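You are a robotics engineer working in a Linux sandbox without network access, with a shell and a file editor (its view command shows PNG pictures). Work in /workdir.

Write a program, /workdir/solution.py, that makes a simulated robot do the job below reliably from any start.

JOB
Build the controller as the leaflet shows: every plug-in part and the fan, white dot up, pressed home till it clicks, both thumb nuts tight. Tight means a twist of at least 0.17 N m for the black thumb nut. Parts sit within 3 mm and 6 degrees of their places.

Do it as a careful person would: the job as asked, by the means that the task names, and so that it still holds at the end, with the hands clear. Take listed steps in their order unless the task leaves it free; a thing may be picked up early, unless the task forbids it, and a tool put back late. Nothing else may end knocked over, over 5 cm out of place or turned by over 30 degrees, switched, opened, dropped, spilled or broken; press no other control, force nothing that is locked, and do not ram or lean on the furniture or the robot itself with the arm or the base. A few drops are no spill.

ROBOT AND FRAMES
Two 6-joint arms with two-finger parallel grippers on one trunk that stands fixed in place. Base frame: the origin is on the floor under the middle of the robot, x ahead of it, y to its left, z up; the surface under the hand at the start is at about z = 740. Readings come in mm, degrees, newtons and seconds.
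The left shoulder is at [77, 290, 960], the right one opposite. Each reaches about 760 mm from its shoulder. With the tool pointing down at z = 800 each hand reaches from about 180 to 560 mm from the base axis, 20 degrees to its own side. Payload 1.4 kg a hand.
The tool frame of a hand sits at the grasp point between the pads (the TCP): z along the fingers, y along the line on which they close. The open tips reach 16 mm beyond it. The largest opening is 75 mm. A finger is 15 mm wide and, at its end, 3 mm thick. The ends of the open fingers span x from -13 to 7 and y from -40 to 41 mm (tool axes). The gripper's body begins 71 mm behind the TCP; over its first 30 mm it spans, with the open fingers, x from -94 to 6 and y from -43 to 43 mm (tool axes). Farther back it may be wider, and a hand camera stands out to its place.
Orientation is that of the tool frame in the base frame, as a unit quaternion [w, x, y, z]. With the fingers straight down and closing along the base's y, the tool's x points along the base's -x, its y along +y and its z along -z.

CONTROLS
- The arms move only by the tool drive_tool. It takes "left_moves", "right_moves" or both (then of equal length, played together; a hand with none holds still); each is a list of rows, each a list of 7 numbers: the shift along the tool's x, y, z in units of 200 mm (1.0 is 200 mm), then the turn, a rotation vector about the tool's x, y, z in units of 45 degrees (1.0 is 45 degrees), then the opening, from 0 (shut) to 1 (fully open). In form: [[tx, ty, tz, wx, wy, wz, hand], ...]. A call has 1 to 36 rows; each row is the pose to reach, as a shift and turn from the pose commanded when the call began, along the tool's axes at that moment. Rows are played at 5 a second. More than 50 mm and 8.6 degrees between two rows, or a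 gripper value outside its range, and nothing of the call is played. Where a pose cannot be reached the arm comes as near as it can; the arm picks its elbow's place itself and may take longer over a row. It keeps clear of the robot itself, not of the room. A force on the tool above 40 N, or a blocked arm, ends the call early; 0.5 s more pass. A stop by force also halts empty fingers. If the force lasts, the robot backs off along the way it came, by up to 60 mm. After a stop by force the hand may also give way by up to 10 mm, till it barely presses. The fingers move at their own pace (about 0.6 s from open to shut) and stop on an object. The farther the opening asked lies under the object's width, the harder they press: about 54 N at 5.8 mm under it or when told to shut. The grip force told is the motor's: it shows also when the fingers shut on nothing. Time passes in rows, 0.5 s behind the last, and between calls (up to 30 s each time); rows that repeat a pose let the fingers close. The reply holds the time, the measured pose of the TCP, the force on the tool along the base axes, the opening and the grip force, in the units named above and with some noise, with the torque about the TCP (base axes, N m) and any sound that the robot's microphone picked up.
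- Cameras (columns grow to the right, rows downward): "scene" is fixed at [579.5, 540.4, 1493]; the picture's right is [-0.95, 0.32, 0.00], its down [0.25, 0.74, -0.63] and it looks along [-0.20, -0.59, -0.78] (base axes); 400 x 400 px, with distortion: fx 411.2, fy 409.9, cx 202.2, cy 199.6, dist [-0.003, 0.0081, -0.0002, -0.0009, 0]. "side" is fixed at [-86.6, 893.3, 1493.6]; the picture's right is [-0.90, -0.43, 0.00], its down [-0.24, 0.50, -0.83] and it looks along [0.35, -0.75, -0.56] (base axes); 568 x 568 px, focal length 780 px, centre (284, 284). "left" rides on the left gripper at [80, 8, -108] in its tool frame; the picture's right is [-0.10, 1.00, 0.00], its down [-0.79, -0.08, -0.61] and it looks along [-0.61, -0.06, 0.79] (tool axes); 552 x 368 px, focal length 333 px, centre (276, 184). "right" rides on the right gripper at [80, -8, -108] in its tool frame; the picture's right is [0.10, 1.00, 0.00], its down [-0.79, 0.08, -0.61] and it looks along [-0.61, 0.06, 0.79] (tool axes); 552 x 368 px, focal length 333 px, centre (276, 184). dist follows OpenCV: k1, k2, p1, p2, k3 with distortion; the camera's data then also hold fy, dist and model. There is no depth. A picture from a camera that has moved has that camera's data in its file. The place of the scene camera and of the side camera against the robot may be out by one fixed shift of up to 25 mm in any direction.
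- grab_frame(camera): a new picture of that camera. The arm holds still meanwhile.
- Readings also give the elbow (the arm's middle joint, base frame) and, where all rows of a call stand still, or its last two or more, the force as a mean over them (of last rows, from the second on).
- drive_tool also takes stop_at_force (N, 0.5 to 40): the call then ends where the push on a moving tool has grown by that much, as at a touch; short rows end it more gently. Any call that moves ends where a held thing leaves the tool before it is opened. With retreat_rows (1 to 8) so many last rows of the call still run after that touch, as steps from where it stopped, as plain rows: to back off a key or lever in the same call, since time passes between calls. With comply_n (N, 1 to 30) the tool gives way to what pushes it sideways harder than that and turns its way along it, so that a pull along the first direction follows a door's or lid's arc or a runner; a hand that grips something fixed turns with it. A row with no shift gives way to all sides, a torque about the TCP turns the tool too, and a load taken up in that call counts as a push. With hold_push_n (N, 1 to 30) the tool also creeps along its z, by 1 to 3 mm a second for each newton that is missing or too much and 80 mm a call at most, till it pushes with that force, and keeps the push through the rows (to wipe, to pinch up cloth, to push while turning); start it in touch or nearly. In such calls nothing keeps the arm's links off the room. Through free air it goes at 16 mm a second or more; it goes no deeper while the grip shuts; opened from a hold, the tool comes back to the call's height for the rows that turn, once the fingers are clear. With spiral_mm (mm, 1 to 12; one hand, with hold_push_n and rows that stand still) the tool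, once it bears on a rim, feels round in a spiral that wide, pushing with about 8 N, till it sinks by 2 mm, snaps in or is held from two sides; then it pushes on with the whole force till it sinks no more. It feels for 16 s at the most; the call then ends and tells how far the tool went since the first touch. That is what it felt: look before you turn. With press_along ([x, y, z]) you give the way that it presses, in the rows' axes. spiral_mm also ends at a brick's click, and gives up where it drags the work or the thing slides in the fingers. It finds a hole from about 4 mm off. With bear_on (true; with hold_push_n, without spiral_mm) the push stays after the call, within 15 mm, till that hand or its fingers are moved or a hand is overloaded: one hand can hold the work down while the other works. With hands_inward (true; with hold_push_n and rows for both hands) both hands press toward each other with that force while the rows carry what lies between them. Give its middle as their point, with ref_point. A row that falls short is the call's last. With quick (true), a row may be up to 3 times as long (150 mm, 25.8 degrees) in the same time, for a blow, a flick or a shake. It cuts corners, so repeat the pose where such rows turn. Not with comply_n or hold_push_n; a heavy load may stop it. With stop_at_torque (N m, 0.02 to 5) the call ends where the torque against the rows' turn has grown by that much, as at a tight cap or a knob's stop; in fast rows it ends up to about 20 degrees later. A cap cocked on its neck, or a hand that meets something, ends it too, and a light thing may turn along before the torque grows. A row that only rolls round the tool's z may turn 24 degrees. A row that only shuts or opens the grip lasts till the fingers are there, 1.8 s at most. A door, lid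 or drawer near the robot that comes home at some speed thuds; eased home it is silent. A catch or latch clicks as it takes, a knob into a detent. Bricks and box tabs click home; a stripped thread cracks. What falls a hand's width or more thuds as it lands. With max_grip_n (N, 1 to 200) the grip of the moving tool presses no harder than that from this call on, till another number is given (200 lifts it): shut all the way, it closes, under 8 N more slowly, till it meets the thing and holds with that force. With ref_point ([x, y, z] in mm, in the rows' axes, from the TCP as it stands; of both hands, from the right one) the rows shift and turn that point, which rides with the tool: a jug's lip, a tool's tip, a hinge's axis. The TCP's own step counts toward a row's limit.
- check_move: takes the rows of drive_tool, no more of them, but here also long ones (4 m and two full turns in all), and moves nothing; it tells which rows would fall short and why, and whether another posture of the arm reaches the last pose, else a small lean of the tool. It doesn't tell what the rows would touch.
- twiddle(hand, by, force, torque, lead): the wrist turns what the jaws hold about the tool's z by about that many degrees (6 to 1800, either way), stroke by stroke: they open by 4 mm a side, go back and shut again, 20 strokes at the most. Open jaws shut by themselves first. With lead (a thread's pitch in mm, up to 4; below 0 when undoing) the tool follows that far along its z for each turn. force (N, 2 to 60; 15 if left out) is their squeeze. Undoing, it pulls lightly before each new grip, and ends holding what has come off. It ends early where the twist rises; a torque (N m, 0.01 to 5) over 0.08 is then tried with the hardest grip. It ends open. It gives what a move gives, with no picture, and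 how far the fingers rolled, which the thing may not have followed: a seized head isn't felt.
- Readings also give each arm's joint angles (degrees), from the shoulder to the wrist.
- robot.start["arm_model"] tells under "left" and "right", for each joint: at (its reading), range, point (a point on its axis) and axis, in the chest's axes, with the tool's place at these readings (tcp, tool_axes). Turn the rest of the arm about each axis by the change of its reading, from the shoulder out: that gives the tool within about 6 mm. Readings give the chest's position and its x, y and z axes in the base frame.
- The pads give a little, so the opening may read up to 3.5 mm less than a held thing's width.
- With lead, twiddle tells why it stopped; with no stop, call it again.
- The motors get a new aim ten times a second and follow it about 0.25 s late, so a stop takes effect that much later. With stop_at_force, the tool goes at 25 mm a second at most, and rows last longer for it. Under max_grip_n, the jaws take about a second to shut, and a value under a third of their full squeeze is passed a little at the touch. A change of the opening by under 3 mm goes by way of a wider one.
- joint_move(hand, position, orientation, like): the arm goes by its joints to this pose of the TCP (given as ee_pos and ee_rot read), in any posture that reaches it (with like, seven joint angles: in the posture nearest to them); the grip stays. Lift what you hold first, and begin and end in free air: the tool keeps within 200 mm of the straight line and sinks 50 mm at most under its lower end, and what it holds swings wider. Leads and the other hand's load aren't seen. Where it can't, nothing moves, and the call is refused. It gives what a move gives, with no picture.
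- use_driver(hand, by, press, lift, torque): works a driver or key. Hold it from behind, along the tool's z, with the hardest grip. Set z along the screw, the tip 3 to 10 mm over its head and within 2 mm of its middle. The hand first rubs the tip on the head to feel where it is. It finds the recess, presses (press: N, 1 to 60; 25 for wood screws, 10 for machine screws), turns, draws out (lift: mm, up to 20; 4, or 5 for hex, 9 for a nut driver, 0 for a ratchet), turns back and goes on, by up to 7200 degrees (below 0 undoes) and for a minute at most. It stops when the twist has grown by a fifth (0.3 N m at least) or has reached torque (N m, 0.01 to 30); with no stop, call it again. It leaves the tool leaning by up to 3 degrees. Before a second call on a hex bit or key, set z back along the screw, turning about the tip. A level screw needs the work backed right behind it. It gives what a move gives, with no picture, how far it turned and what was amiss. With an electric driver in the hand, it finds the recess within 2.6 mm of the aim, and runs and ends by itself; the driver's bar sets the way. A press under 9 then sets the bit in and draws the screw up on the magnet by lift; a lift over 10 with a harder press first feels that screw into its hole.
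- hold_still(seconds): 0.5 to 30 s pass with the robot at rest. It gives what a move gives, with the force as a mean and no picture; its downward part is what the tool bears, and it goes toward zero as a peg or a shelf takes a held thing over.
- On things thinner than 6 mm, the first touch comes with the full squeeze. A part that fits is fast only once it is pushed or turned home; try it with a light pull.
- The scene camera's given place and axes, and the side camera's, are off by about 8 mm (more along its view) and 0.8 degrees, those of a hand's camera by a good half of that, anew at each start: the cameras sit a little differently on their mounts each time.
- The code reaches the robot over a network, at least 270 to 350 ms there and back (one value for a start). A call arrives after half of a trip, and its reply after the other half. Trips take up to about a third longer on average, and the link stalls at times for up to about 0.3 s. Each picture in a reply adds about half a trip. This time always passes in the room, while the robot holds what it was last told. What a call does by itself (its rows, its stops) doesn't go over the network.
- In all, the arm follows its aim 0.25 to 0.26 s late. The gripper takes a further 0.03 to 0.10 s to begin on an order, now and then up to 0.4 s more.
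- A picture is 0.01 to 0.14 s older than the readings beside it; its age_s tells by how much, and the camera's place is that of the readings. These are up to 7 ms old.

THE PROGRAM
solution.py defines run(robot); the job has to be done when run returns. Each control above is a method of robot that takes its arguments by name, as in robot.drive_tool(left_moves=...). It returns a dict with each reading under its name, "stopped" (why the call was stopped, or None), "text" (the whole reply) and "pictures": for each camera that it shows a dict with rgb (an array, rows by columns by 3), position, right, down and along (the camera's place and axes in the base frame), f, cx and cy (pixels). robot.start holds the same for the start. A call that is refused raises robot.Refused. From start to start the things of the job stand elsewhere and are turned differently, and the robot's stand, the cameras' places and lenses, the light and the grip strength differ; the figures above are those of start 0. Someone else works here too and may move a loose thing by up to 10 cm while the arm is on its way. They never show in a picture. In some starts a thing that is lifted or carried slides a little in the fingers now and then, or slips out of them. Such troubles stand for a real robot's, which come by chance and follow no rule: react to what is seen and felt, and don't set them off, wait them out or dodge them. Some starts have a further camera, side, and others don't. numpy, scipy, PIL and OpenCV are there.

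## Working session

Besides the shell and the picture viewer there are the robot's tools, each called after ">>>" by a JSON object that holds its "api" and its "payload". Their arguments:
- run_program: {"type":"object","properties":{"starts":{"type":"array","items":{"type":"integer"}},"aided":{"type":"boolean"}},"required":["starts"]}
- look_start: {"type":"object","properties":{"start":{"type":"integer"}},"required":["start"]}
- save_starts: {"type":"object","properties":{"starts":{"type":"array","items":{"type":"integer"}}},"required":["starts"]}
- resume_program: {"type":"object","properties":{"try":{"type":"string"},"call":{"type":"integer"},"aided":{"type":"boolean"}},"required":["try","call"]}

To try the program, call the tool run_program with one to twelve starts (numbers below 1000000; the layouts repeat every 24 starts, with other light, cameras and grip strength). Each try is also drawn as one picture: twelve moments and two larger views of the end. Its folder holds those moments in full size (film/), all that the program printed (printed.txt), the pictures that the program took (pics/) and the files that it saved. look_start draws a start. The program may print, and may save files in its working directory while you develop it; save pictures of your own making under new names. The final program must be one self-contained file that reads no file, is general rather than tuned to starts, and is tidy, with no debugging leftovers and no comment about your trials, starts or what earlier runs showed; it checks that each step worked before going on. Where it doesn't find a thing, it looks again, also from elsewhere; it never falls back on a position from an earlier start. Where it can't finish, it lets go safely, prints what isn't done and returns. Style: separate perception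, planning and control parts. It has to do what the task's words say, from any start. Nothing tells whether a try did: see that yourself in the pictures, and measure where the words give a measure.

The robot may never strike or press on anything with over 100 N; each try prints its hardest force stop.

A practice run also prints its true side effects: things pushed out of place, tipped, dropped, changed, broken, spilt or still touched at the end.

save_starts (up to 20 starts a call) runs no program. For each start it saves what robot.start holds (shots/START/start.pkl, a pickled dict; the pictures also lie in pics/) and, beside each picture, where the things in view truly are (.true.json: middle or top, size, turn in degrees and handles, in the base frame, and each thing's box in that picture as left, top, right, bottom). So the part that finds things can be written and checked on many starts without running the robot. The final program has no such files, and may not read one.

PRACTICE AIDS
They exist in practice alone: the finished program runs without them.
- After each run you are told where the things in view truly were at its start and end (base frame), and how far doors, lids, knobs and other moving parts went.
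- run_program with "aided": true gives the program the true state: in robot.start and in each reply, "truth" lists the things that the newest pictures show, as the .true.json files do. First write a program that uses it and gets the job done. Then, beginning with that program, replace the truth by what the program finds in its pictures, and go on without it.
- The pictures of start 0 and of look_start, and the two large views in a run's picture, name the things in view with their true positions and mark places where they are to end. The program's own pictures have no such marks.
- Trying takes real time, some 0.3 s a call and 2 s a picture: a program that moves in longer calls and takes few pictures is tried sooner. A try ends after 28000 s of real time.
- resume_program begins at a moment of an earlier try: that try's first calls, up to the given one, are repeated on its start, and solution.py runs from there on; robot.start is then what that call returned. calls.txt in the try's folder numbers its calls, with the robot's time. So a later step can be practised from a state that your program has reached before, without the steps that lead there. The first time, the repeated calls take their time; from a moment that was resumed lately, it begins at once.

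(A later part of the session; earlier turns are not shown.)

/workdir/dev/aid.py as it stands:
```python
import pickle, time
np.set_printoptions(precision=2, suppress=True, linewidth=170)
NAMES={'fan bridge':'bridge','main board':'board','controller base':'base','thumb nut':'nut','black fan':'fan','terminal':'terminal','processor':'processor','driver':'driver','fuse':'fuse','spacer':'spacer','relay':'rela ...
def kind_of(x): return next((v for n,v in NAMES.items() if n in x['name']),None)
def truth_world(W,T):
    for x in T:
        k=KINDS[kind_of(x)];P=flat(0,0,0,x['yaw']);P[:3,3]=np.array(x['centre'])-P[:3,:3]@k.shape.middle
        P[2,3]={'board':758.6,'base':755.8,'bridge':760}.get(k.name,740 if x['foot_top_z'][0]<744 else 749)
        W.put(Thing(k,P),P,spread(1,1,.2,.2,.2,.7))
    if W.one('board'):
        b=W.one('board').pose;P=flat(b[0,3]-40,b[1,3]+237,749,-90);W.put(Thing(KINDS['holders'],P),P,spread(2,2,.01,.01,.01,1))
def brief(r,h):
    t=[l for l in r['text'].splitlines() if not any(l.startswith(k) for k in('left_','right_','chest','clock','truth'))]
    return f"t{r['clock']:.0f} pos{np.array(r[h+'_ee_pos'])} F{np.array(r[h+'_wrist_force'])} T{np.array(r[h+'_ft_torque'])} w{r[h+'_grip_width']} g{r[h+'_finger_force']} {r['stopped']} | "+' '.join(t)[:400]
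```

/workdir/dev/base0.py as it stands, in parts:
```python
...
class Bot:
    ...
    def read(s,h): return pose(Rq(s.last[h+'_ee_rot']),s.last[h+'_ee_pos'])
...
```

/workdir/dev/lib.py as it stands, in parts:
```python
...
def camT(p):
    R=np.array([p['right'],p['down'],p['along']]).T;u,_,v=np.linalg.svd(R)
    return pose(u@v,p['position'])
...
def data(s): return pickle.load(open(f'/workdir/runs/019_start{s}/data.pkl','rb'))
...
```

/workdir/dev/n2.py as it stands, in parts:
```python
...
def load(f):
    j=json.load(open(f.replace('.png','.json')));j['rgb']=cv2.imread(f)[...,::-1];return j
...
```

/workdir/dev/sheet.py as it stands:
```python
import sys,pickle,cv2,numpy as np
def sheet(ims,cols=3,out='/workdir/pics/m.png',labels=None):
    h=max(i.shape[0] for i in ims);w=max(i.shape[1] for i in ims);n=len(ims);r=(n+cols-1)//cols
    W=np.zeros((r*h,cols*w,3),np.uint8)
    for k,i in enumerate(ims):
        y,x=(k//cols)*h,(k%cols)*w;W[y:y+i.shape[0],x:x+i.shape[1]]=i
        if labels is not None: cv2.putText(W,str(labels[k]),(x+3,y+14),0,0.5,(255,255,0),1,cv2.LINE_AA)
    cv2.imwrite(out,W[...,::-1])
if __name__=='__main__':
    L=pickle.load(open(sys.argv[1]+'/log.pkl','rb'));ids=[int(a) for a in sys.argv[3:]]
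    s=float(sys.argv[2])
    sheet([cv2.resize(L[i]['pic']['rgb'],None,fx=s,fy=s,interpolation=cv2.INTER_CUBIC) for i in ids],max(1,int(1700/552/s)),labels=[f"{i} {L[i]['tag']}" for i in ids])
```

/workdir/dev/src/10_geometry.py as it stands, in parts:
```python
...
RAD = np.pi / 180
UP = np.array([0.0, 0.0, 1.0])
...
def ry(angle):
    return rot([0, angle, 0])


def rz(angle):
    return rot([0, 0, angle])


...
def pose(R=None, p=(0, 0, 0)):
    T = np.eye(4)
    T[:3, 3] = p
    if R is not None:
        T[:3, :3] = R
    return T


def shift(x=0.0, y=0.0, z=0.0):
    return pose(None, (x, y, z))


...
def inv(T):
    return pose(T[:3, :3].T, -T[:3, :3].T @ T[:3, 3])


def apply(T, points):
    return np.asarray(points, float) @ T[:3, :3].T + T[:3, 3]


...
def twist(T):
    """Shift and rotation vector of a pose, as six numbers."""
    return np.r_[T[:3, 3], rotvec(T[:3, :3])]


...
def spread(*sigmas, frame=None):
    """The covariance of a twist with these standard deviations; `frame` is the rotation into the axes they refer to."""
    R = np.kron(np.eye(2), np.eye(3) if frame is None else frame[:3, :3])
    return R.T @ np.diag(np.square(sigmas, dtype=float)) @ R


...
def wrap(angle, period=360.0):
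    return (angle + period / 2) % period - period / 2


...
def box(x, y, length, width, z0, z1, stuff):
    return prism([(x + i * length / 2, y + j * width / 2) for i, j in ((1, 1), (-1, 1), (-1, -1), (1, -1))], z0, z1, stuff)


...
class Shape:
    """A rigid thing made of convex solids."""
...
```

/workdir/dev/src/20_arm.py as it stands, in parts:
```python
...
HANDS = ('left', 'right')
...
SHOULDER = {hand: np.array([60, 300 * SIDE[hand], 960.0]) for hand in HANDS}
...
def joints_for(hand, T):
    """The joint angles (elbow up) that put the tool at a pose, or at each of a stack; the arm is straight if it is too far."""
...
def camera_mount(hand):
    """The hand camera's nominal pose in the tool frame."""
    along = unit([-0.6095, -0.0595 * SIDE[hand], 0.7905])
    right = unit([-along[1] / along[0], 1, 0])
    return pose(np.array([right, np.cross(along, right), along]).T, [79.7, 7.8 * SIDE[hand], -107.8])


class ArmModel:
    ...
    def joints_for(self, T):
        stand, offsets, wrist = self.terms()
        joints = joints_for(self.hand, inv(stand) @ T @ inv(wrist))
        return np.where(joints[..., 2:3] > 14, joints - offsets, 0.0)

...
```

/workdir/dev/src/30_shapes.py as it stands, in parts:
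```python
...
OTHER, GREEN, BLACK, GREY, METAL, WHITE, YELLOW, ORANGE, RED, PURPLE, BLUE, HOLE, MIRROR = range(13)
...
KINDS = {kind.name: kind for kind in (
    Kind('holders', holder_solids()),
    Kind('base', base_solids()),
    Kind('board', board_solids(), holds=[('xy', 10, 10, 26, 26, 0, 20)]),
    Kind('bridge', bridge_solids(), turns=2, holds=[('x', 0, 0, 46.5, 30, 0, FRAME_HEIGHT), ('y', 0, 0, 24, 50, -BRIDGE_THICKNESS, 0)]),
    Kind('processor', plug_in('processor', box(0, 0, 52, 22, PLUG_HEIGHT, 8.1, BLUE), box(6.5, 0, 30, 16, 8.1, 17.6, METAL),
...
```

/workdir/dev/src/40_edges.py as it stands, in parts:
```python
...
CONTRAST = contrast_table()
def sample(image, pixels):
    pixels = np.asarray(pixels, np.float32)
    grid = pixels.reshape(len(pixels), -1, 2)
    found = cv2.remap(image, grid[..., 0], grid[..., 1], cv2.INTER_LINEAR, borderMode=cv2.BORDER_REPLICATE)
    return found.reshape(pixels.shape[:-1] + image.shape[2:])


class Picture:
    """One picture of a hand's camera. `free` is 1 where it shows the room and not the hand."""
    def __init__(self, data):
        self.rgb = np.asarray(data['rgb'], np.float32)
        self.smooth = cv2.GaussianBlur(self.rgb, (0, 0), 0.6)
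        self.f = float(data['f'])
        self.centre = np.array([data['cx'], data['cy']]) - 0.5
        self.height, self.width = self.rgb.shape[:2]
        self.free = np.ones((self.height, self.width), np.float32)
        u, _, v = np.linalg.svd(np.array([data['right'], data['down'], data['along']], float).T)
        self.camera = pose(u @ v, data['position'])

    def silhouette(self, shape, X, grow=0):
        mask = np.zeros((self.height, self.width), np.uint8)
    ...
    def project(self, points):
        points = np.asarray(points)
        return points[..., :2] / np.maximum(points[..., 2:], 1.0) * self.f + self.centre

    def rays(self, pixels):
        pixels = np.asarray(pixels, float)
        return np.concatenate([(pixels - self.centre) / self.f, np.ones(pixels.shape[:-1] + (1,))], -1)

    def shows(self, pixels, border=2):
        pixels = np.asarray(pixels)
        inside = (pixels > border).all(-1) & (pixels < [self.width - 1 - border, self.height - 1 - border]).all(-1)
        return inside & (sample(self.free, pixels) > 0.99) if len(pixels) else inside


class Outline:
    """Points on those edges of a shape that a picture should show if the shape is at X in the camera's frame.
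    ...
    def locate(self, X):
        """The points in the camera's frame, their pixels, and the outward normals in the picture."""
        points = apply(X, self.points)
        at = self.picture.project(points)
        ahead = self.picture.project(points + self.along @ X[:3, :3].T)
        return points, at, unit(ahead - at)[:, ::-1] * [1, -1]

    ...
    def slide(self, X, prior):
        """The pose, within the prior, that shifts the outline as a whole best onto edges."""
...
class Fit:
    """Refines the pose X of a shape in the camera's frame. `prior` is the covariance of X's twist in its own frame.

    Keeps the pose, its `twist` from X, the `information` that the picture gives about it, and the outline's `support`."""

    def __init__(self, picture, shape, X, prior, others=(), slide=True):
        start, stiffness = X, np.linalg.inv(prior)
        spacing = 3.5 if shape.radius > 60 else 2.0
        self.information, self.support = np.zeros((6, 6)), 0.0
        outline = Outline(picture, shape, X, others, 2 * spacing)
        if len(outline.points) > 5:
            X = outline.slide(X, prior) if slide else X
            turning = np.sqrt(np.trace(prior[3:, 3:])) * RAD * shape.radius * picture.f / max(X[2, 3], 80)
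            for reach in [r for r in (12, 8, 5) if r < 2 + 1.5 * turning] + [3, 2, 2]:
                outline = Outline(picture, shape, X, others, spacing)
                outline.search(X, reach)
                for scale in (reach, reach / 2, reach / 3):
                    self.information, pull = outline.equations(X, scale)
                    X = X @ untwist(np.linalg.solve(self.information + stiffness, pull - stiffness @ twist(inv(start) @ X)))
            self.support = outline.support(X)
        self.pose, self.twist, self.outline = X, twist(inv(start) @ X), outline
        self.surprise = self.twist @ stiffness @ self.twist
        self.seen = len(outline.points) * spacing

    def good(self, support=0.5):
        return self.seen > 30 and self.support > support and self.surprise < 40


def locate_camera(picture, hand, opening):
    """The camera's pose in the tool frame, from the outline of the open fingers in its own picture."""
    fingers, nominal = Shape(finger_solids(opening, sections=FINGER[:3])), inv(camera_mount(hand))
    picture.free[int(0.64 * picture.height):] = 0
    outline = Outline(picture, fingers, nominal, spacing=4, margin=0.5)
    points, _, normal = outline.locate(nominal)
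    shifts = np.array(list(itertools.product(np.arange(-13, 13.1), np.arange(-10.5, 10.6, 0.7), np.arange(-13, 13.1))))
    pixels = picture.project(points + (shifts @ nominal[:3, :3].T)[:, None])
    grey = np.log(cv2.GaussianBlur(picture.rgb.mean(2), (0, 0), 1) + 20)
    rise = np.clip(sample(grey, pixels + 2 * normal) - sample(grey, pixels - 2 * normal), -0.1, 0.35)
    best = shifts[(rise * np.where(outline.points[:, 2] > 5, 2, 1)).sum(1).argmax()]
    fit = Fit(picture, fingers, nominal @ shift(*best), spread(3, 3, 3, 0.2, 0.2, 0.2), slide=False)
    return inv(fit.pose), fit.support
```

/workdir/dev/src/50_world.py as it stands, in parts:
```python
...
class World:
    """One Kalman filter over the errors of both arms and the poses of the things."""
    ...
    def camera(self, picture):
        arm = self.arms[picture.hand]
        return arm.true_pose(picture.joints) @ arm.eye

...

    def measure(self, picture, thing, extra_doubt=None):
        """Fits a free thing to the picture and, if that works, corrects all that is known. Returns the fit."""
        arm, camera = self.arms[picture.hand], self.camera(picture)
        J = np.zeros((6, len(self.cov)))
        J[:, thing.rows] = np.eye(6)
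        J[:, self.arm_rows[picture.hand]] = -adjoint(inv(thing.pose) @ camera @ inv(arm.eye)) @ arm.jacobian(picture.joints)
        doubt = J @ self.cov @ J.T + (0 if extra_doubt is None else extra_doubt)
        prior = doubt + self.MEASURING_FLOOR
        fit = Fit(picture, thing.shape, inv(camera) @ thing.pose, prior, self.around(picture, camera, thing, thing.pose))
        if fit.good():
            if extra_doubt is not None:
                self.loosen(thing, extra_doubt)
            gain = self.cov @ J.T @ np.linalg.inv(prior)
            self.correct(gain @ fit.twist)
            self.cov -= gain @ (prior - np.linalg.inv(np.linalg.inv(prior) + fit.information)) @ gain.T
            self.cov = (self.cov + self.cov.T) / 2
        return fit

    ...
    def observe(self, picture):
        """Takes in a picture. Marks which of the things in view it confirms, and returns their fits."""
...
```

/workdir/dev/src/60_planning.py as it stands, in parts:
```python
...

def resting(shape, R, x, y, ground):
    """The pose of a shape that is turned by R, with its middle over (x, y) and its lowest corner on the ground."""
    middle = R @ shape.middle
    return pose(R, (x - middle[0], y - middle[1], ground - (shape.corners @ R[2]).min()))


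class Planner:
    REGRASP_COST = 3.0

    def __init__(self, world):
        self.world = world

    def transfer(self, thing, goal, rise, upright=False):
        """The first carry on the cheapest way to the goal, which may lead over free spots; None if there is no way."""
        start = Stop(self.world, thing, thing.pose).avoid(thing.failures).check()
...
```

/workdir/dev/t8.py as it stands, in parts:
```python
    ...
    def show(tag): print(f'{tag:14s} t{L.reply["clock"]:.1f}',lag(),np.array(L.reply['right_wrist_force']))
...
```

View /workdir/pics/m.png

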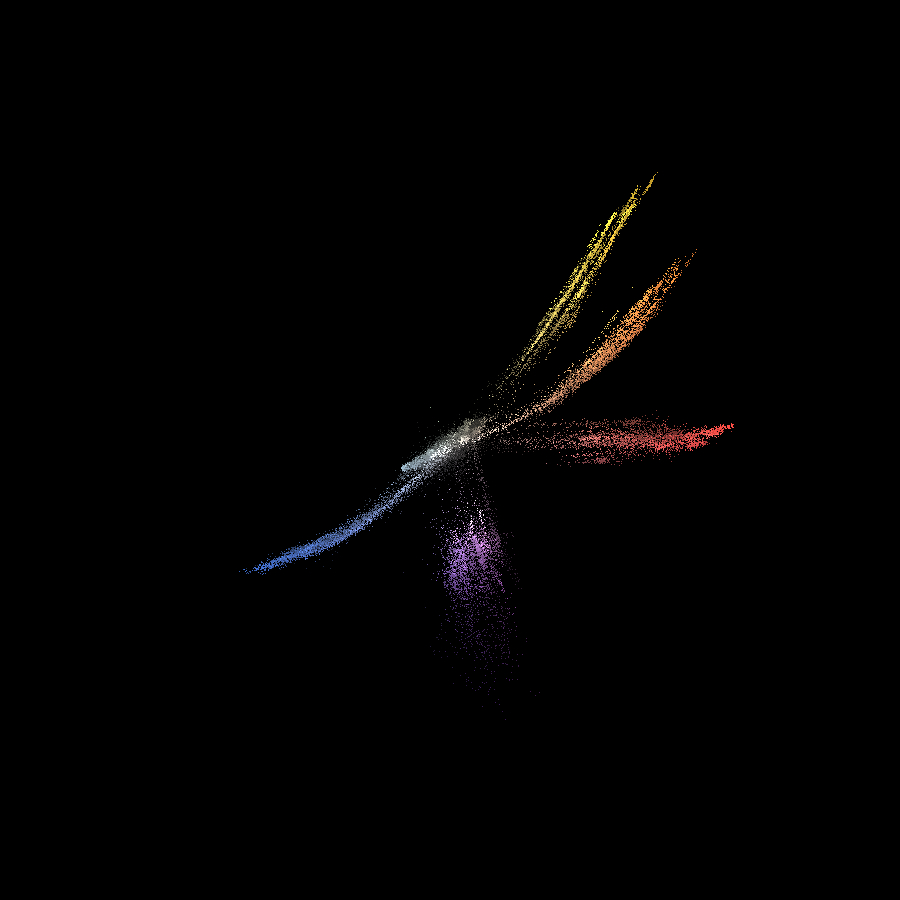

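```bash
cd /workdir; rm -f pics/m.png; cat > dev/d0.py <<'E'
from lib import *
D=data(42);ims=[]
for r in D['recs']:
    if r['tag']!='survey' and r['tag'][0]=='fuse':
        ims.append(r['data']['rgb']);C=camT(r['data']);T=C@inv(camera_mount(r['hand']));print(r['hand'],r['tag'],T[:3,3],T[:3,2],joints_for(r['hand'],T),C[:3,3],r['camera'][:3,3])
sheet(ims,2)
E
python3 dev/d0.py; grep -n -B2 -A2 GO runs/019_start*/log.txt | cut -c1-420
```

```text
right ('fuse', [208.0, -68.0, 750.0]) [203.94 -43.55 808.91] [ 0.08 -0.29 -0.95] [ 61.6   34.21 103.1   55.69 102.3   45.7 ] [121.1 -42.5 914.6] [122.44 -43.45 915.92]
right ('fuse', [208.0, -68.0, 750.0]) [223.43 -55.48 810.28] [-0.36 -0.02 -0.93] [ 53.13  35.13 101.83  57.25  73.86 -45.71] [ 279.  -131.4  906.1] [ 286.58 -129.03  912.3 ]
runs/019_start34/log.txt-21-('relay', [276.0, -83.0, 751.0]) right boar:0.78 base:0.84 rela:0.72 driv:0.80 driv:0.74
runs/019_start34/log.txt-22-('relay', [276.0, -83.0, 751.0]) right proc:0.64 driv:0.66 rela:0.77 driv:0.63
runs/019_start34/log.txt:23:GO 6.222098428615594 t78 pos[276.6  30.5 802.6] F[ 1.   0.9 -0.5] T[0.01 0.02 0.02] w0.0 g44.7 None | right joints allow a turn about the tool's z of: [140.0, -50.0]
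runs/019_start34/log.txt-24-('driver', [307.0, 11.0, 750.0]) right hold:0.92 driv:0.72 driv:0.77 spac:0.50 term:0.84 base:0.81
runs/019_start34/log.txt:25:GO 50.7234869475237 t81 pos[275.2  39.4 802.8] F[-0.1 -0.9 -0.3] T[0.02 0.02 0.  ] w0.0 g44.9 None | right hand out of reach, approached as far as the arm can: row 9 (row 9: the arm would meet the robot's body; short by 1.0 mm and 3.0 degrees) right joints allow a turn about the tool's z of: [180.0, 0.0]
runs/019_start34/log.txt-26-('driver', [307.0, 11.0, 750.0]) right proc:0.69 driv:0.86 driv:0.84 driv:0.55 rela:0.76
runs/019_start34/log.txt-27-('spacer', [476.0, 19.0, 771.0]) left boar:0.94 hold:0.86 base:0.63 spac:0.54 term:0.88 driv:0.85 driv:0.86 fan:0.85
--
runs/019_start43/log.txt-20-('nut', [322.0, -116.0, 747.0]) right base:0.78 nut:0.85
runs/019_start43/log.txt-21-('driver', [319.0, -10.0, 750.0]) right base:0.82 hold:0.94 spac:0.39 driv:0.90 spac:0.41 proc:0.32 driv:0.76 term:0.80
runs/019_start43/log.txt:22:GO 29.868708986404943 t76 pos[282.3  30.3 816.8] F[-1.2 -1.4  0.1] T[ 0.   -0.01 -0.02] w0.0 g40.2 None | right hand out of reach, approached as far as the arm can: row 11 (row 11: the arm would meet the robot's body; short by 2.0 mm and 4.0 degrees) right joints allow a turn about the tool's z of: [200.0, 0.0]
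runs/019_start43/log.txt-23-('driver', [319.0, -10.0, 750.0]) right spac:0.67 driv:0.88 driv:0.77 rela:0.67 nut:0.84
runs/019_start43/log.txt-24-('spacer', [366.0, 25.0, 762.0]) right base:0.82 hold:0.95 spac:0.41 driv:0.68 driv:0.78 proc:0.30 driv:0.81 spac:0.49
```

View /workdir/pics/m.png

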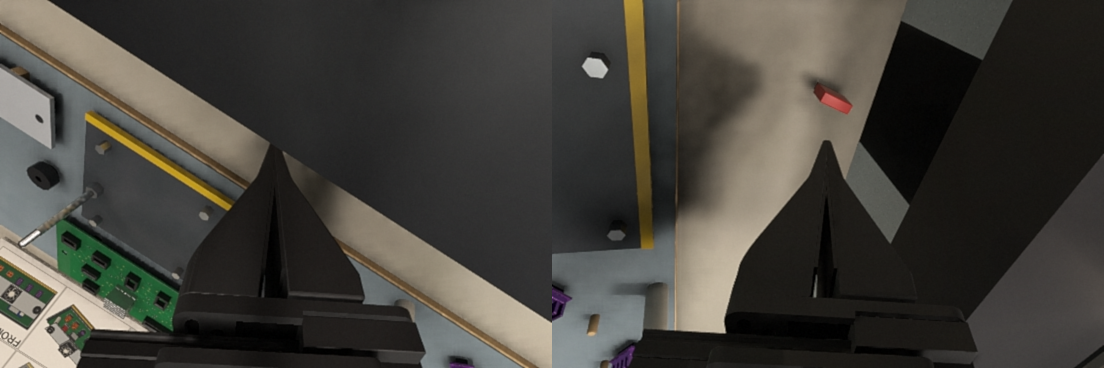

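```bash
cd /workdir; rm -f pics/m.png; cat > dev/d0.py <<'E'
from lib import *
ims=[]
B=Shape([box(60,0,100,700,860,900,0)])
for s,c in((0,'side'),(11,'scene'),(16,'scene'),(9,'scene'),(2,'side'),(4,'side')):
    S=pickle.load(open(f'shots/{s}/start.pkl','rb'))
    if c not in S['pictures']: continue
    p=S['pictures'][c];P=Picture(p);k=560/p['rgb'].shape[0];im=cv2.resize((255*(p['rgb']/255)**.6).astype(np.uint8),None,fx=k,fy=k,interpolation=cv2.INTER_CUBIC)
    for q in [SHOULDER['left'],SHOULDER['right'],[0,0,960],[0,0,860],[0,0,760],[100,0,960],[100,0,860]]:
        u=P.project(apply(inv(P.camera),q))*k;cv2.circle(im,tuple(u.astype(int)),3,(255,0,0),-1)
    ims.append(im)
sheet(ims,3)
D=data(42)
for r in D['recs']:
    if r['tag']!='survey' and r['tag'][0]=='fuse':
        P=Picture(r['data']);C=r['camera']
        for u in ([45,0],[272,146],[551,315]):
            d=C[:3,:3]@P.rays(u);print(C[:3,3],d/-d[2])
        break
E
python3 dev/d0.py
```

```text
[122.44 -43.45 915.92] [ 0.71 -1.06 -1.  ]
[122.44 -43.45 915.92] [ 0.71 -0.08 -1.  ]
[122.44 -43.45 915.92] [ 0.67  1.1  -1.  ]
```

View /workdir/pics/m.png

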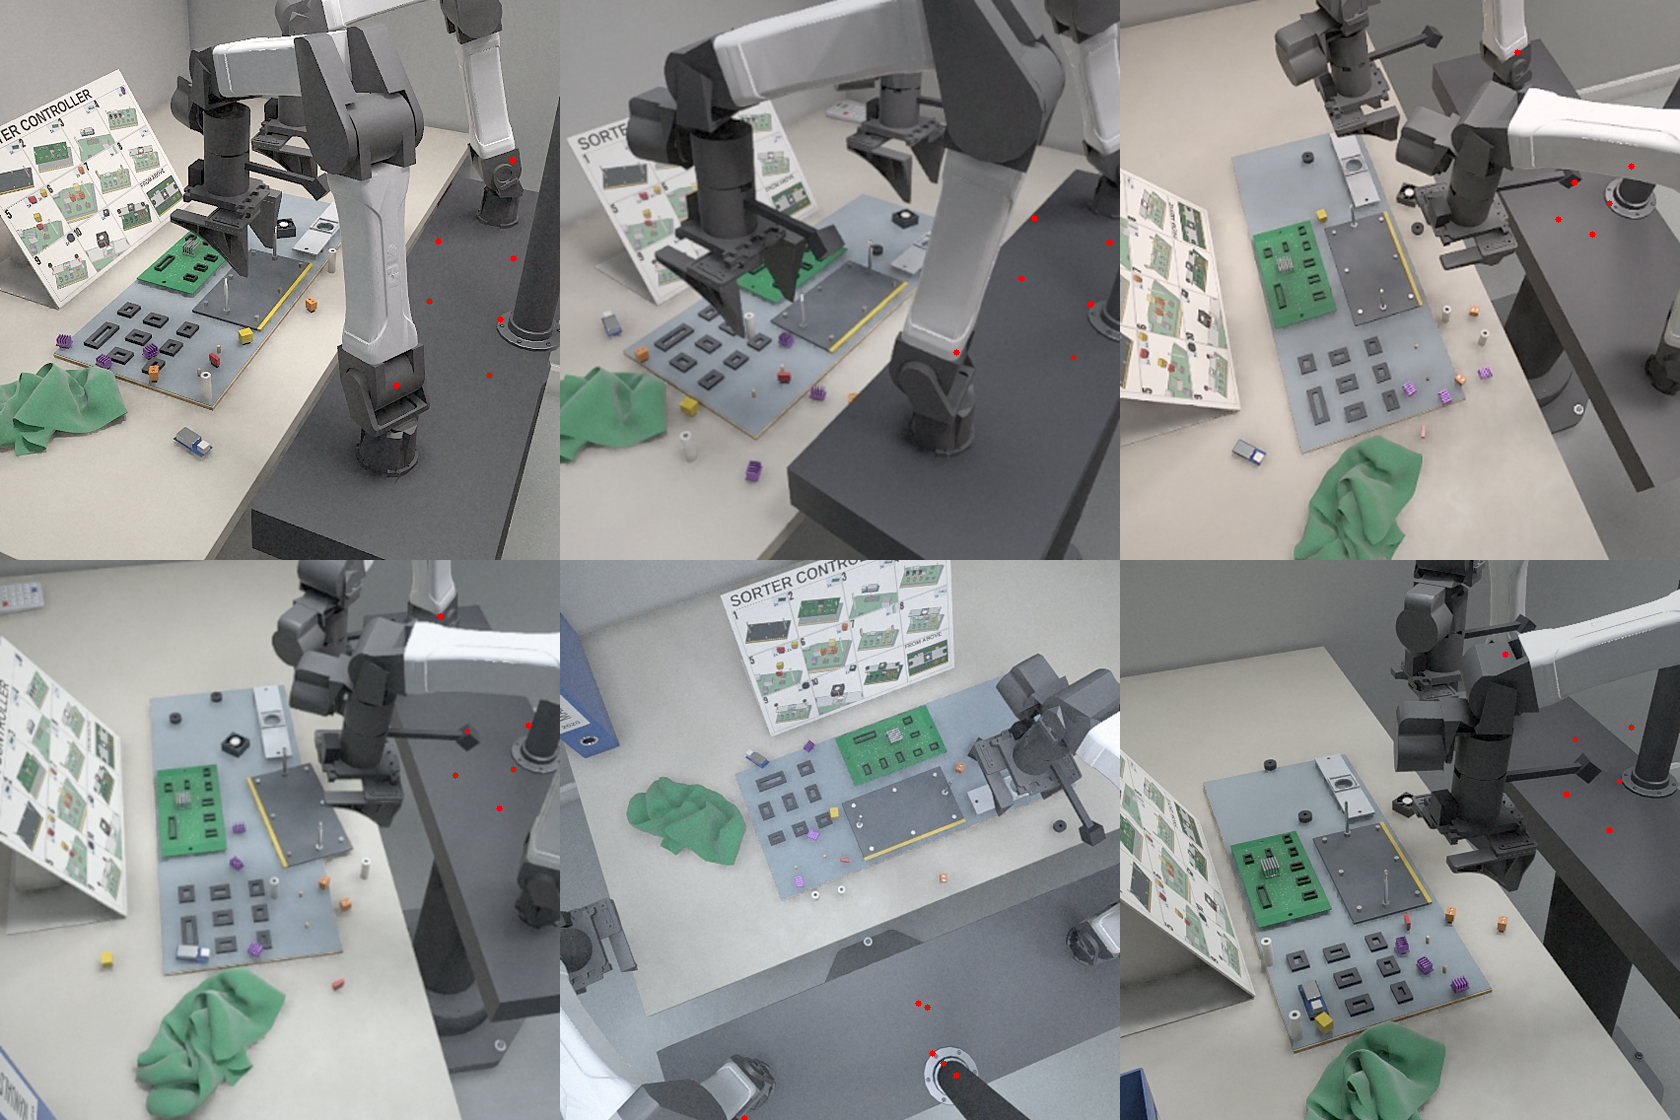

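```bash
cd /workdir/dev; cat > src/45_search.py <<'E'
# ======================================================================================================================
# Perception: searching pictures for a shape
# ======================================================================================================================

# For each colour: its hue, how far the hue may be off, and the saturation from which a pixel counts.
TINTS = {GREEN: (135, 45, 0.25), YELLOW: (55, 13, 0.55), ORANGE: (30, 14, 0.5), RED: (2, 18, 0.45), PURPLE: (-78, 38, 0.25),
         BLUE: (-143, 24, 0.38)}


def likeness(picture, stuff):
    """How much each pixel looks like the stuff, from -1 to 1."""
    if stuff not in picture.likenesses:
        light = np.log(picture.smooth + 10)
        warm, lime = (light @ np.array([[1, 0], [-0.5, 0.866], [-0.5, -0.866]], np.float32)).transpose(2, 0, 1)
        saturation = np.hypot(warm, lime)
        if stuff in TINTS:
            hue, play, least = TINTS[stuff]
            like = np.minimum((saturation - least) / (0.35 * least), (play - np.abs(wrap(np.arctan2(lime, warm) / RAD - hue))) / 4)
        else:
            grey = light.mean(2)
            coarse = cv2.medianBlur(cv2.resize(grey * picture.free, None, fx=0.25, fy=0.25, interpolation=cv2.INTER_AREA), 5)
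            around = cv2.morphologyEx(coarse, cv2.MORPH_CLOSE, cv2.getStructuringElement(cv2.MORPH_ELLIPSE, (31, 31)))
            dark = (cv2.resize(around, grey.shape[::-1]) - grey - 0.62) / 0.25
            like = np.minimum(-dark if stuff == WHITE else dark, (0.45 - saturation) / 0.15)
        picture.likenesses[stuff] = np.clip(like, -1, 1).astype(np.float32)
    return picture.likenesses[stuff]


class TopView:
    """A grid of square cells over the table, into which pictures are redrawn as if seen from above."""

    def __init__(self, cell):
        self.cell = cell
        self.xy = np.stack(np.meshgrid(np.arange(170, 900, cell), np.arange(-560, 560, cell), indexing='ij'), -1).astype(np.float32)

    def pixels(self, picture, height):
        """Where the picture shows each cell at that height (a number or a map), and whether it does."""
        points = np.dstack([self.xy, np.broadcast_to(np.float32(height), self.xy.shape[:2])])
        to_camera = inv(picture.camera).astype(np.float32)
        points = cv2.transform(points, to_camera[:3])
        pixels = points[..., :2] * (picture.f / np.maximum(points[..., 2:], 1)) + picture.centre.astype(np.float32)
        shown = cv2.remap(picture.free, pixels, None, cv2.INTER_LINEAR, borderValue=0) > 0.99
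        return pixels, shown & (points[..., 2] > 60)

    def mean(self, pictures, maps, height):
        """The mean of the pictures' maps in each cell; it is drawn toward 0 where few pictures show the cell."""
        total, count = 0.0, 0.3
        for picture, values in zip(pictures, maps):
            pixels, shown = self.pixels(picture, height)
            total, count = total + shown * sample(values, pixels), count + shown
        return (total / count).astype(np.float32)

    def peaks(self, score, apart, count):
        """The cells with the highest scores above 0, some way apart."""
        score, found = score.copy(), []
        while len(found) < count and score.max() > 0:
            i, j = np.unravel_index(score.argmax(), score.shape)
            found.append((i, j))
            cv2.circle(score, (int(j), int(i)), int(apart / self.cell), 0, -1)
        return found


@functools.lru_cache(None)
def top_edges(shape, tilt, spacing):
    """The edges of a tilted shape that show from above: points, outward directions, and the stuffs inside and outside."""
    half, distance = int(shape.radius / spacing * 4) + 8, 3000
    picture = Picture(dict(rgb=np.zeros((2 * half, 2 * half, 3)), f=distance / spacing * 4, cx=half, cy=half,
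                           right=(1, 0, 0), down=(0, -1, 0), along=(0, 0, -1), position=(0, 0, distance)))
    T = resting(shape, ry(tilt), 0, 0, 0)
    outline = Outline(picture, shape, inv(picture.camera) @ T, spacing=4, margin=2)
    normal = outline.locate(inv(picture.camera) @ T)[2]
    return apply(T, outline.points), np.arctan2(-normal[:, 1], normal[:, 0]) / RAD, outline.inside, outline.outside


def sweep(pictures, shape, view, ground, tilt=0, yaws=(0, 360), count=1):
    """Tries a shape in every cell and turn against the edges in the pictures. Returns the best (score, pose)."""
    points, directions, insides, outsides = top_edges(shape, tilt, max(shape.radius / 14, 1.5 * view.cell))
    levels = np.round(points[:, 2] / (3 * view.cell)) * 3 * view.cell
    pad = int(shape.radius / view.cell) + 2
    lights = [np.log(cv2.GaussianBlur(picture.rgb, (0, 0), 0.5 * view.cell) + 10) for picture in pictures]

    @functools.lru_cache(None)
    def falls(level):
        found = []
        for picture, light in zip(pictures, lights):
            pixels, shown = view.pixels(picture, ground + level)
            shown = cv2.erode(shown.astype(np.uint8), np.ones((3, 3)))
            x, y, w, h = cv2.boundingRect(shown)
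            if w:
                part = np.s_[y:y + h, x:x + w]
                top = sample(light, pixels[part])
                found.append((part, shown[part], *[-cv2.Sobel(top, -1, k, 1 - k) / 4 for k in (0, 1)]))
        return found

    @functools.lru_cache(None)
    def response(level, contrast, direction):
        total, seen = np.zeros((2,) + view.xy.shape[:2], np.float32)
        for part, shown, along_x, along_y in falls(level):
            fall = cv2.addWeighted(along_x, np.cos(direction * RAD), along_y, np.sin(direction * RAD), 0)
            fall = cv2.transform(fall, np.array([contrast])) if any(contrast) else cv2.transform(np.abs(fall), np.full((1, 3), 1 / 3))
            total[part] += shown * (np.clip(fall / 0.25, -0.2, 1) - 0.3)
            seen[part] += shown
        return np.pad(total / (seen + 0.3), pad)

    rows, columns = view.xy.shape[:2]
    best, best_yaw = np.zeros((2, rows, columns), np.float32)
    for yaw in np.arange(*yaws, 1.8 * view.cell / shape.radius / RAD):
        score = np.zeros_like(best)
        cells = np.round(points @ rz(yaw)[:2].T / view.cell).astype(int) + pad
        for (i, j), level, direction, inside, outside in zip(cells, levels, directions, insides, outsides):
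            score += response(level, tuple(CONTRAST[inside, outside]), round((direction + yaw) / 30) % 12 * 30)[i:i + rows, j:j + columns]
        best_yaw[score > best] = yaw
        np.maximum(best, score, out=best)
    ground = np.broadcast_to(ground, best.shape)
    return [(best[cell] / len(points), resting(shape, rz(best_yaw[cell]) @ ry(tilt), *view.xy[cell], ground[cell]))
            for cell in view.peaks(best, shape.radius / 2, count)]


@functools.lru_cache(None)
def attitudes(kind, leaning):
    """Rotations in which a kind of thing may lie, and whether each rests on a flat side."""
    found, period = [], 360 / len(kind.symmetries)
    for tilt in (0, 15, 35, 55, 75, 90, 110, 135, 160, 180):
        for azimuth in np.arange(0, period, 90 / round(4 * np.sin(tilt * RAD))) if tilt % 180 else [0]:
            level = tilt % 90 == 0 and azimuth % 90 == 0
            if level or leaning:
                found += [(rz(yaw) @ ry(tilt) @ rz(azimuth), level) for yaw in np.arange(0, 360 if tilt % 180 else period, 10 if level else 18)]
    return [np.array(column) for column in zip(*found)]


def agreement(picture, kind, turns, point, known, reach=10):
    """How well the colours in a picture suit a thing at the point: a score for each turn and each shift in the picture.

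    `known` is the map of the stuffs that other things show. Also returns the shifts for steps along x, y and z."""
    shape, to_camera = kind.shape, inv(picture.camera)
    cell, centre = shape.radius / 15, apply(to_camera, point)
    at, scale, half = picture.project(centre), picture.f / centre[2] * cell, 17
    cells = lambda points: (picture.project(apply(to_camera, points)) - at) / scale
    steps = np.arange(-half - reach, half + reach + 1)
    pixels = at + scale * np.stack(np.meshgrid(steps, steps), -1)
    shown = picture.shows(pixels)

    labels = np.zeros((len(turns), 2 * half + 1, 2 * half + 1), np.uint8)
    solids = sorted(shape.solids, key=lambda solid: solid.corners[:, 2].mean())
    corners = [np.round((cells((solid.corners - shape.middle) @ turns.transpose(0, 2, 1) + point) + half) * 24).astype(np.int32) for solid in solids]
    for k, from_above in enumerate(turns[:, :, 2] @ (picture.camera[:3, 3] - point) > 0):
        canvas = np.zeros((6 * half + 1,) * 2, np.uint8)
        for solid, outline in list(zip(solids, corners))[::1 if from_above else -1]:
            cv2.fillConvexPoly(canvas, cv2.convexHull(outline[k]), BLACK if solid.stuff == HOLE else solid.stuff, shift=3)
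        labels[k] = canvas[::3, ::3]

    score = 0
    for stuff in set(shape.stuff) & {kind.colour, BLACK, WHITE}:
        evidence = sample(np.minimum(likeness(picture, stuff), known != stuff), pixels) * shown * (1 if stuff == kind.colour else 0.6)
        patches = np.lib.stride_tricks.sliding_window_view(evidence.astype(np.float32), labels.shape[1:]).reshape((2 * reach + 1) ** 2, -1)
        score = score + (labels == stuff).reshape(len(turns), -1).astype(np.float32) @ patches.T
    area = np.isin(labels, [kind.colour, BLACK]).sum((1, 2)).mean()
    return score.reshape(-1, 2 * reach + 1, 2 * reach + 1) / area, cells(point + np.eye(3))


def best_attitudes(pictures, knowns, kind, point, ground, leaning):
    """The poses near the point that suit the colours in the pictures best: (score, pose, whether it rests on a flat side)."""
    shape, (turns, level) = kind.shape, attitudes(kind, leaning)
    steps = np.arange(-9, 10) * shape.radius / 15
    offsets = np.array(list(itertools.product(steps, steps, (0, 3, 6, 9))), np.float32)
    rise = (ground - point[2] - ((shape.corners - shape.middle) @ turns[:, 2].T).min(0)).astype(np.float32)
    total = np.zeros((len(turns), len(offsets)), np.float32) - 0.05 * (offsets[:, 2] > 0) - 0.04 * ~level[:, None]
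    for picture, known in zip(pictures, knowns):
        score, shifts = agreement(picture, kind, turns, point, known)
        reach = score.shape[1] // 2
        column, row = (np.clip(offsets @ along + rise[:, None] * along[2] + reach + 0.5, 0, 2 * reach).astype(int) for along in shifts.T.astype(np.float32))
        total += score[np.arange(len(turns))[:, None], row, column] / len(pictures)
    scores, places = total.max(1), point + offsets[total.argmax(1)] + rise[:, None] * UP
    found = []
    for group, count in ((level, 3), (~level, 2)):
        merit = np.where(group, scores, -np.inf)
        for _ in range(count):
            k = merit.argmax()
            if merit[k] > max(scores.max() - 0.25, 0):
                found.append((scores[k], pose(turns[k], places[k] - turns[k] @ shape.middle), level[k]))
            merit[np.einsum('nij,sij->ns', turns, turns[k] @ kind.symmetries[:, :3, :3]).max(1) > 1 + 2 * np.cos(35 * RAD)] = -np.inf
    return found


E
python3 - <<'E'
import re
p='/workdir/dev/src/40_edges.py';s=open(p).read()
s=s.replace("""        self.camera = pose(u @ v, data['position'])
""","""        self.camera = pose(u @ v, data['position'])
        self.likenesses = {}
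""")
s=s.replace("""    Keeps the pose, its `twist` from X, the `information` that the picture gives about it, and the outline's `support`.\"\"\"

    def __init__(self, picture, shape, X, prior, others=(), slide=True):
        start, stiffness = X, np.linalg.inv(prior)
""","""    It sets out from the `guess`, or else from where the outline as a whole fits best. It keeps the pose, its `twist` from X,
    the `information` that the picture gives about it, and the outline's `support`.\"\"\"

    def __init__(self, picture, shape, X, prior, others=(), guess=None):
        start, stiffness, X = X, np.linalg.inv(prior), X if guess is None else guess
""")
s=s.replace("X = outline.slide(X, prior) if slide else X","X = outline.slide(X, prior) if guess is None else X")
s=s.replace("""    fit = Fit(picture, fingers, nominal @ shift(*best), spread(3, 3, 3, 0.2, 0.2, 0.2), slide=False)""","""    fit = Fit(picture, fingers, nominal @ shift(*best), spread(3, 3, 3, 0.2, 0.2, 0.2), guess=nominal @ shift(*best))""")
open(p,'w').write(s)
p='/workdir/dev/src/60_planning.py';s=open(p).read()
a=s.index("def resting(");b=s.index("class Planner")
fn=s[a:b];s=s[:a]+s[b:];open(p,'w').write(s)
p='/workdir/dev/src/10_geometry.py';s=open(p).read();s+=fn;open(p,'w').write(s)
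p='/workdir/dev/src/50_world.py';s=open(p).read()
s=s.replace("def measure(self, picture, thing, extra_doubt=None):","def measure(self, picture, thing, extra_doubt=None, guess=None):")
s=s.replace("prior, self.around(picture, camera, thing, thing.pose))","prior, self.around(picture, camera, thing, thing.pose), guess)")
open(p,'w').write(s)
E
cat >> lib.py <<'E'
def load(s):
    """pictures of a data set as the program would have them, with a fresh world"""
    D=data(s);W=World();P=[]
    for h in HANDS: W.arms[h].eye=D['arms'][h][1]
    for r in D['recs']:
        p=Picture(r['data']);p.hand,p.opening,p.tag,p.truth,p.good_camera=r['hand'],r['opening'],r['tag'],r['truth'],r['camera']
        p.joints=joints_for(p.hand,p.camera@inv(camera_mount(p.hand)));P.append(p)
    return D,W,P
exec(open('/workdir/dev/aid.py').read())
E
cat > d2.py <<'E'
from lib import *
V=TopView(4)
for s in [int(a) for a in sys.argv[1:]]:
    D,W,P=load(s);tw=dict(D['world']);t=time.time()
    for p in P[:12]: W.observe(p)
    for n,z in(('holders',749),('base',749),('board',757),('bridge',757)):
        k=KINDS[n];out=[]
        for p in P[:12]:
            for sc,T in sweep([p],k.shape,V,z,yaws=(0,360/len(k.symmetries))):
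                d=(inv(p.camera)@T);e=twist(inv(inv(p.good_camera)@tw[n])@d);out.append((sc,np.linalg.norm(e[:2]),wrap(e[5],360/len(k.symmetries))))
        print(s,n,' '.join(f'{a:.2f}:{b:.0f}/{c:.0f}' for a,b,c in sorted(out,reverse=True)),len(top_edges(k.shape,0,max(k.shape.radius/14,6))[0]),round(time.time()-t,1))
E
cd ..; python3 dev/d2.py 32 33 42
```

```text
32 holders 0.42:4/-2 0.38:14/-1 0.31:4/-1 0.29:14/-2 0.28:13/-2 0.25:12/-2 0.13:283/-167 0.11:409/40 0.09:281/-70 0.08:264/37 0.07:306/122 0.07:294/119 117 5.5
32 base 0.30:5/-1 0.28:4/-1 0.24:16/-3 0.23:133/-1 0.22:2/-1 0.17:134/-1 0.17:4/-0 0.15:44/0 0.13:405/-47 0.13:74/89 0.12:165/-3 0.10:157/16 87 12.8
32 board 0.39:2/-180 0.34:4/1 0.32:3/-3 0.29:4/-3 0.14:20/-5 0.14:15/178 0.12:73/92 0.11:40/178 0.11:431/-48 0.10:423/-44 0.08:422/-41 0.01:430/-137 81 19.0
32 bridge 0.34:3/-1 0.23:1/-1 0.22:3/-1 0.22:3/-1 0.17:4/-1 0.14:530/86 0.13:253/-28 0.13:323/-1 0.12:294/62 0.12:536/82 0.11:613/-40 0.10:514/-56 88 21.9
33 holders 0.36:6/0 0.35:10/0 0.28:3/0 0.19:2/1 0.17:11/1 0.16:13/1 0.11:278/-79 0.10:196/108 0.09:290/-163 0.09:160/154 0.08:289/1 0.08:293/116 117 5.6
33 base 0.34:14/0 0.34:8/-0 0.32:3/-2 0.24:7/2 0.19:184/169 0.17:402/178 0.17:4/2 0.16:131/-101 0.16:162/80 0.13:234/77 0.13:424/-53 0.12:645/91 87 12.7
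33 board 0.45:6/0 0.30:10/0 0.23:6/-1 0.22:14/180 0.18:4/0 0.17:7/1 0.17:13/0 0.15:21/-1 0.15:31/-178 0.12:420/-43 0.11:14/-1 0.10:434/-42 81 18.4
33 bridge 0.36:4/2 0.34:6/1 0.22:10/2 0.15:422/-84 0.15:415/80 0.14:576/87 0.14:421/2 0.13:571/-90 0.13:202/-2 0.13:223/9 0.12:286/13 0.12:438/56 88 20.3
42 holders 0.47:3/-0 0.44:3/-2 0.26:1/-0 0.26:11/-2 0.25:5/-0 0.10:426/-129 0.09:253/42 0.09:456/164 0.09:444/40 0.09:187/72 0.08:262/-38 0.08:301/-57 117 3.9
42 base 0.42:4/1 0.40:6/1 0.35:2/1 0.23:10/1 0.23:2/0 0.22:137/-3 0.16:131/3 0.14:339/83 0.14:207/1 0.13:404/62 0.13:309/3 0.11:155/90 87 9.1
42 board 0.43:1/-2 0.36:5/-1 0.33:3/-2 0.27:8/-1 0.22:5/-2 0.20:4/-2 0.15:11/-180 0.11:4/-2 0.10:62/94 0.10:438/137 0.07:444/140 0.06:419/-47 81 14.3
42 bridge 0.49:1/-1 0.41:1/-1 0.40:2/-1 0.20:384/-88 0.19:579/87 0.16:449/-9 0.15:562/79 0.15:539/64 0.14:330/1 0.13:356/-3 0.13:383/75 0.11:361/-1 88 16.9
```

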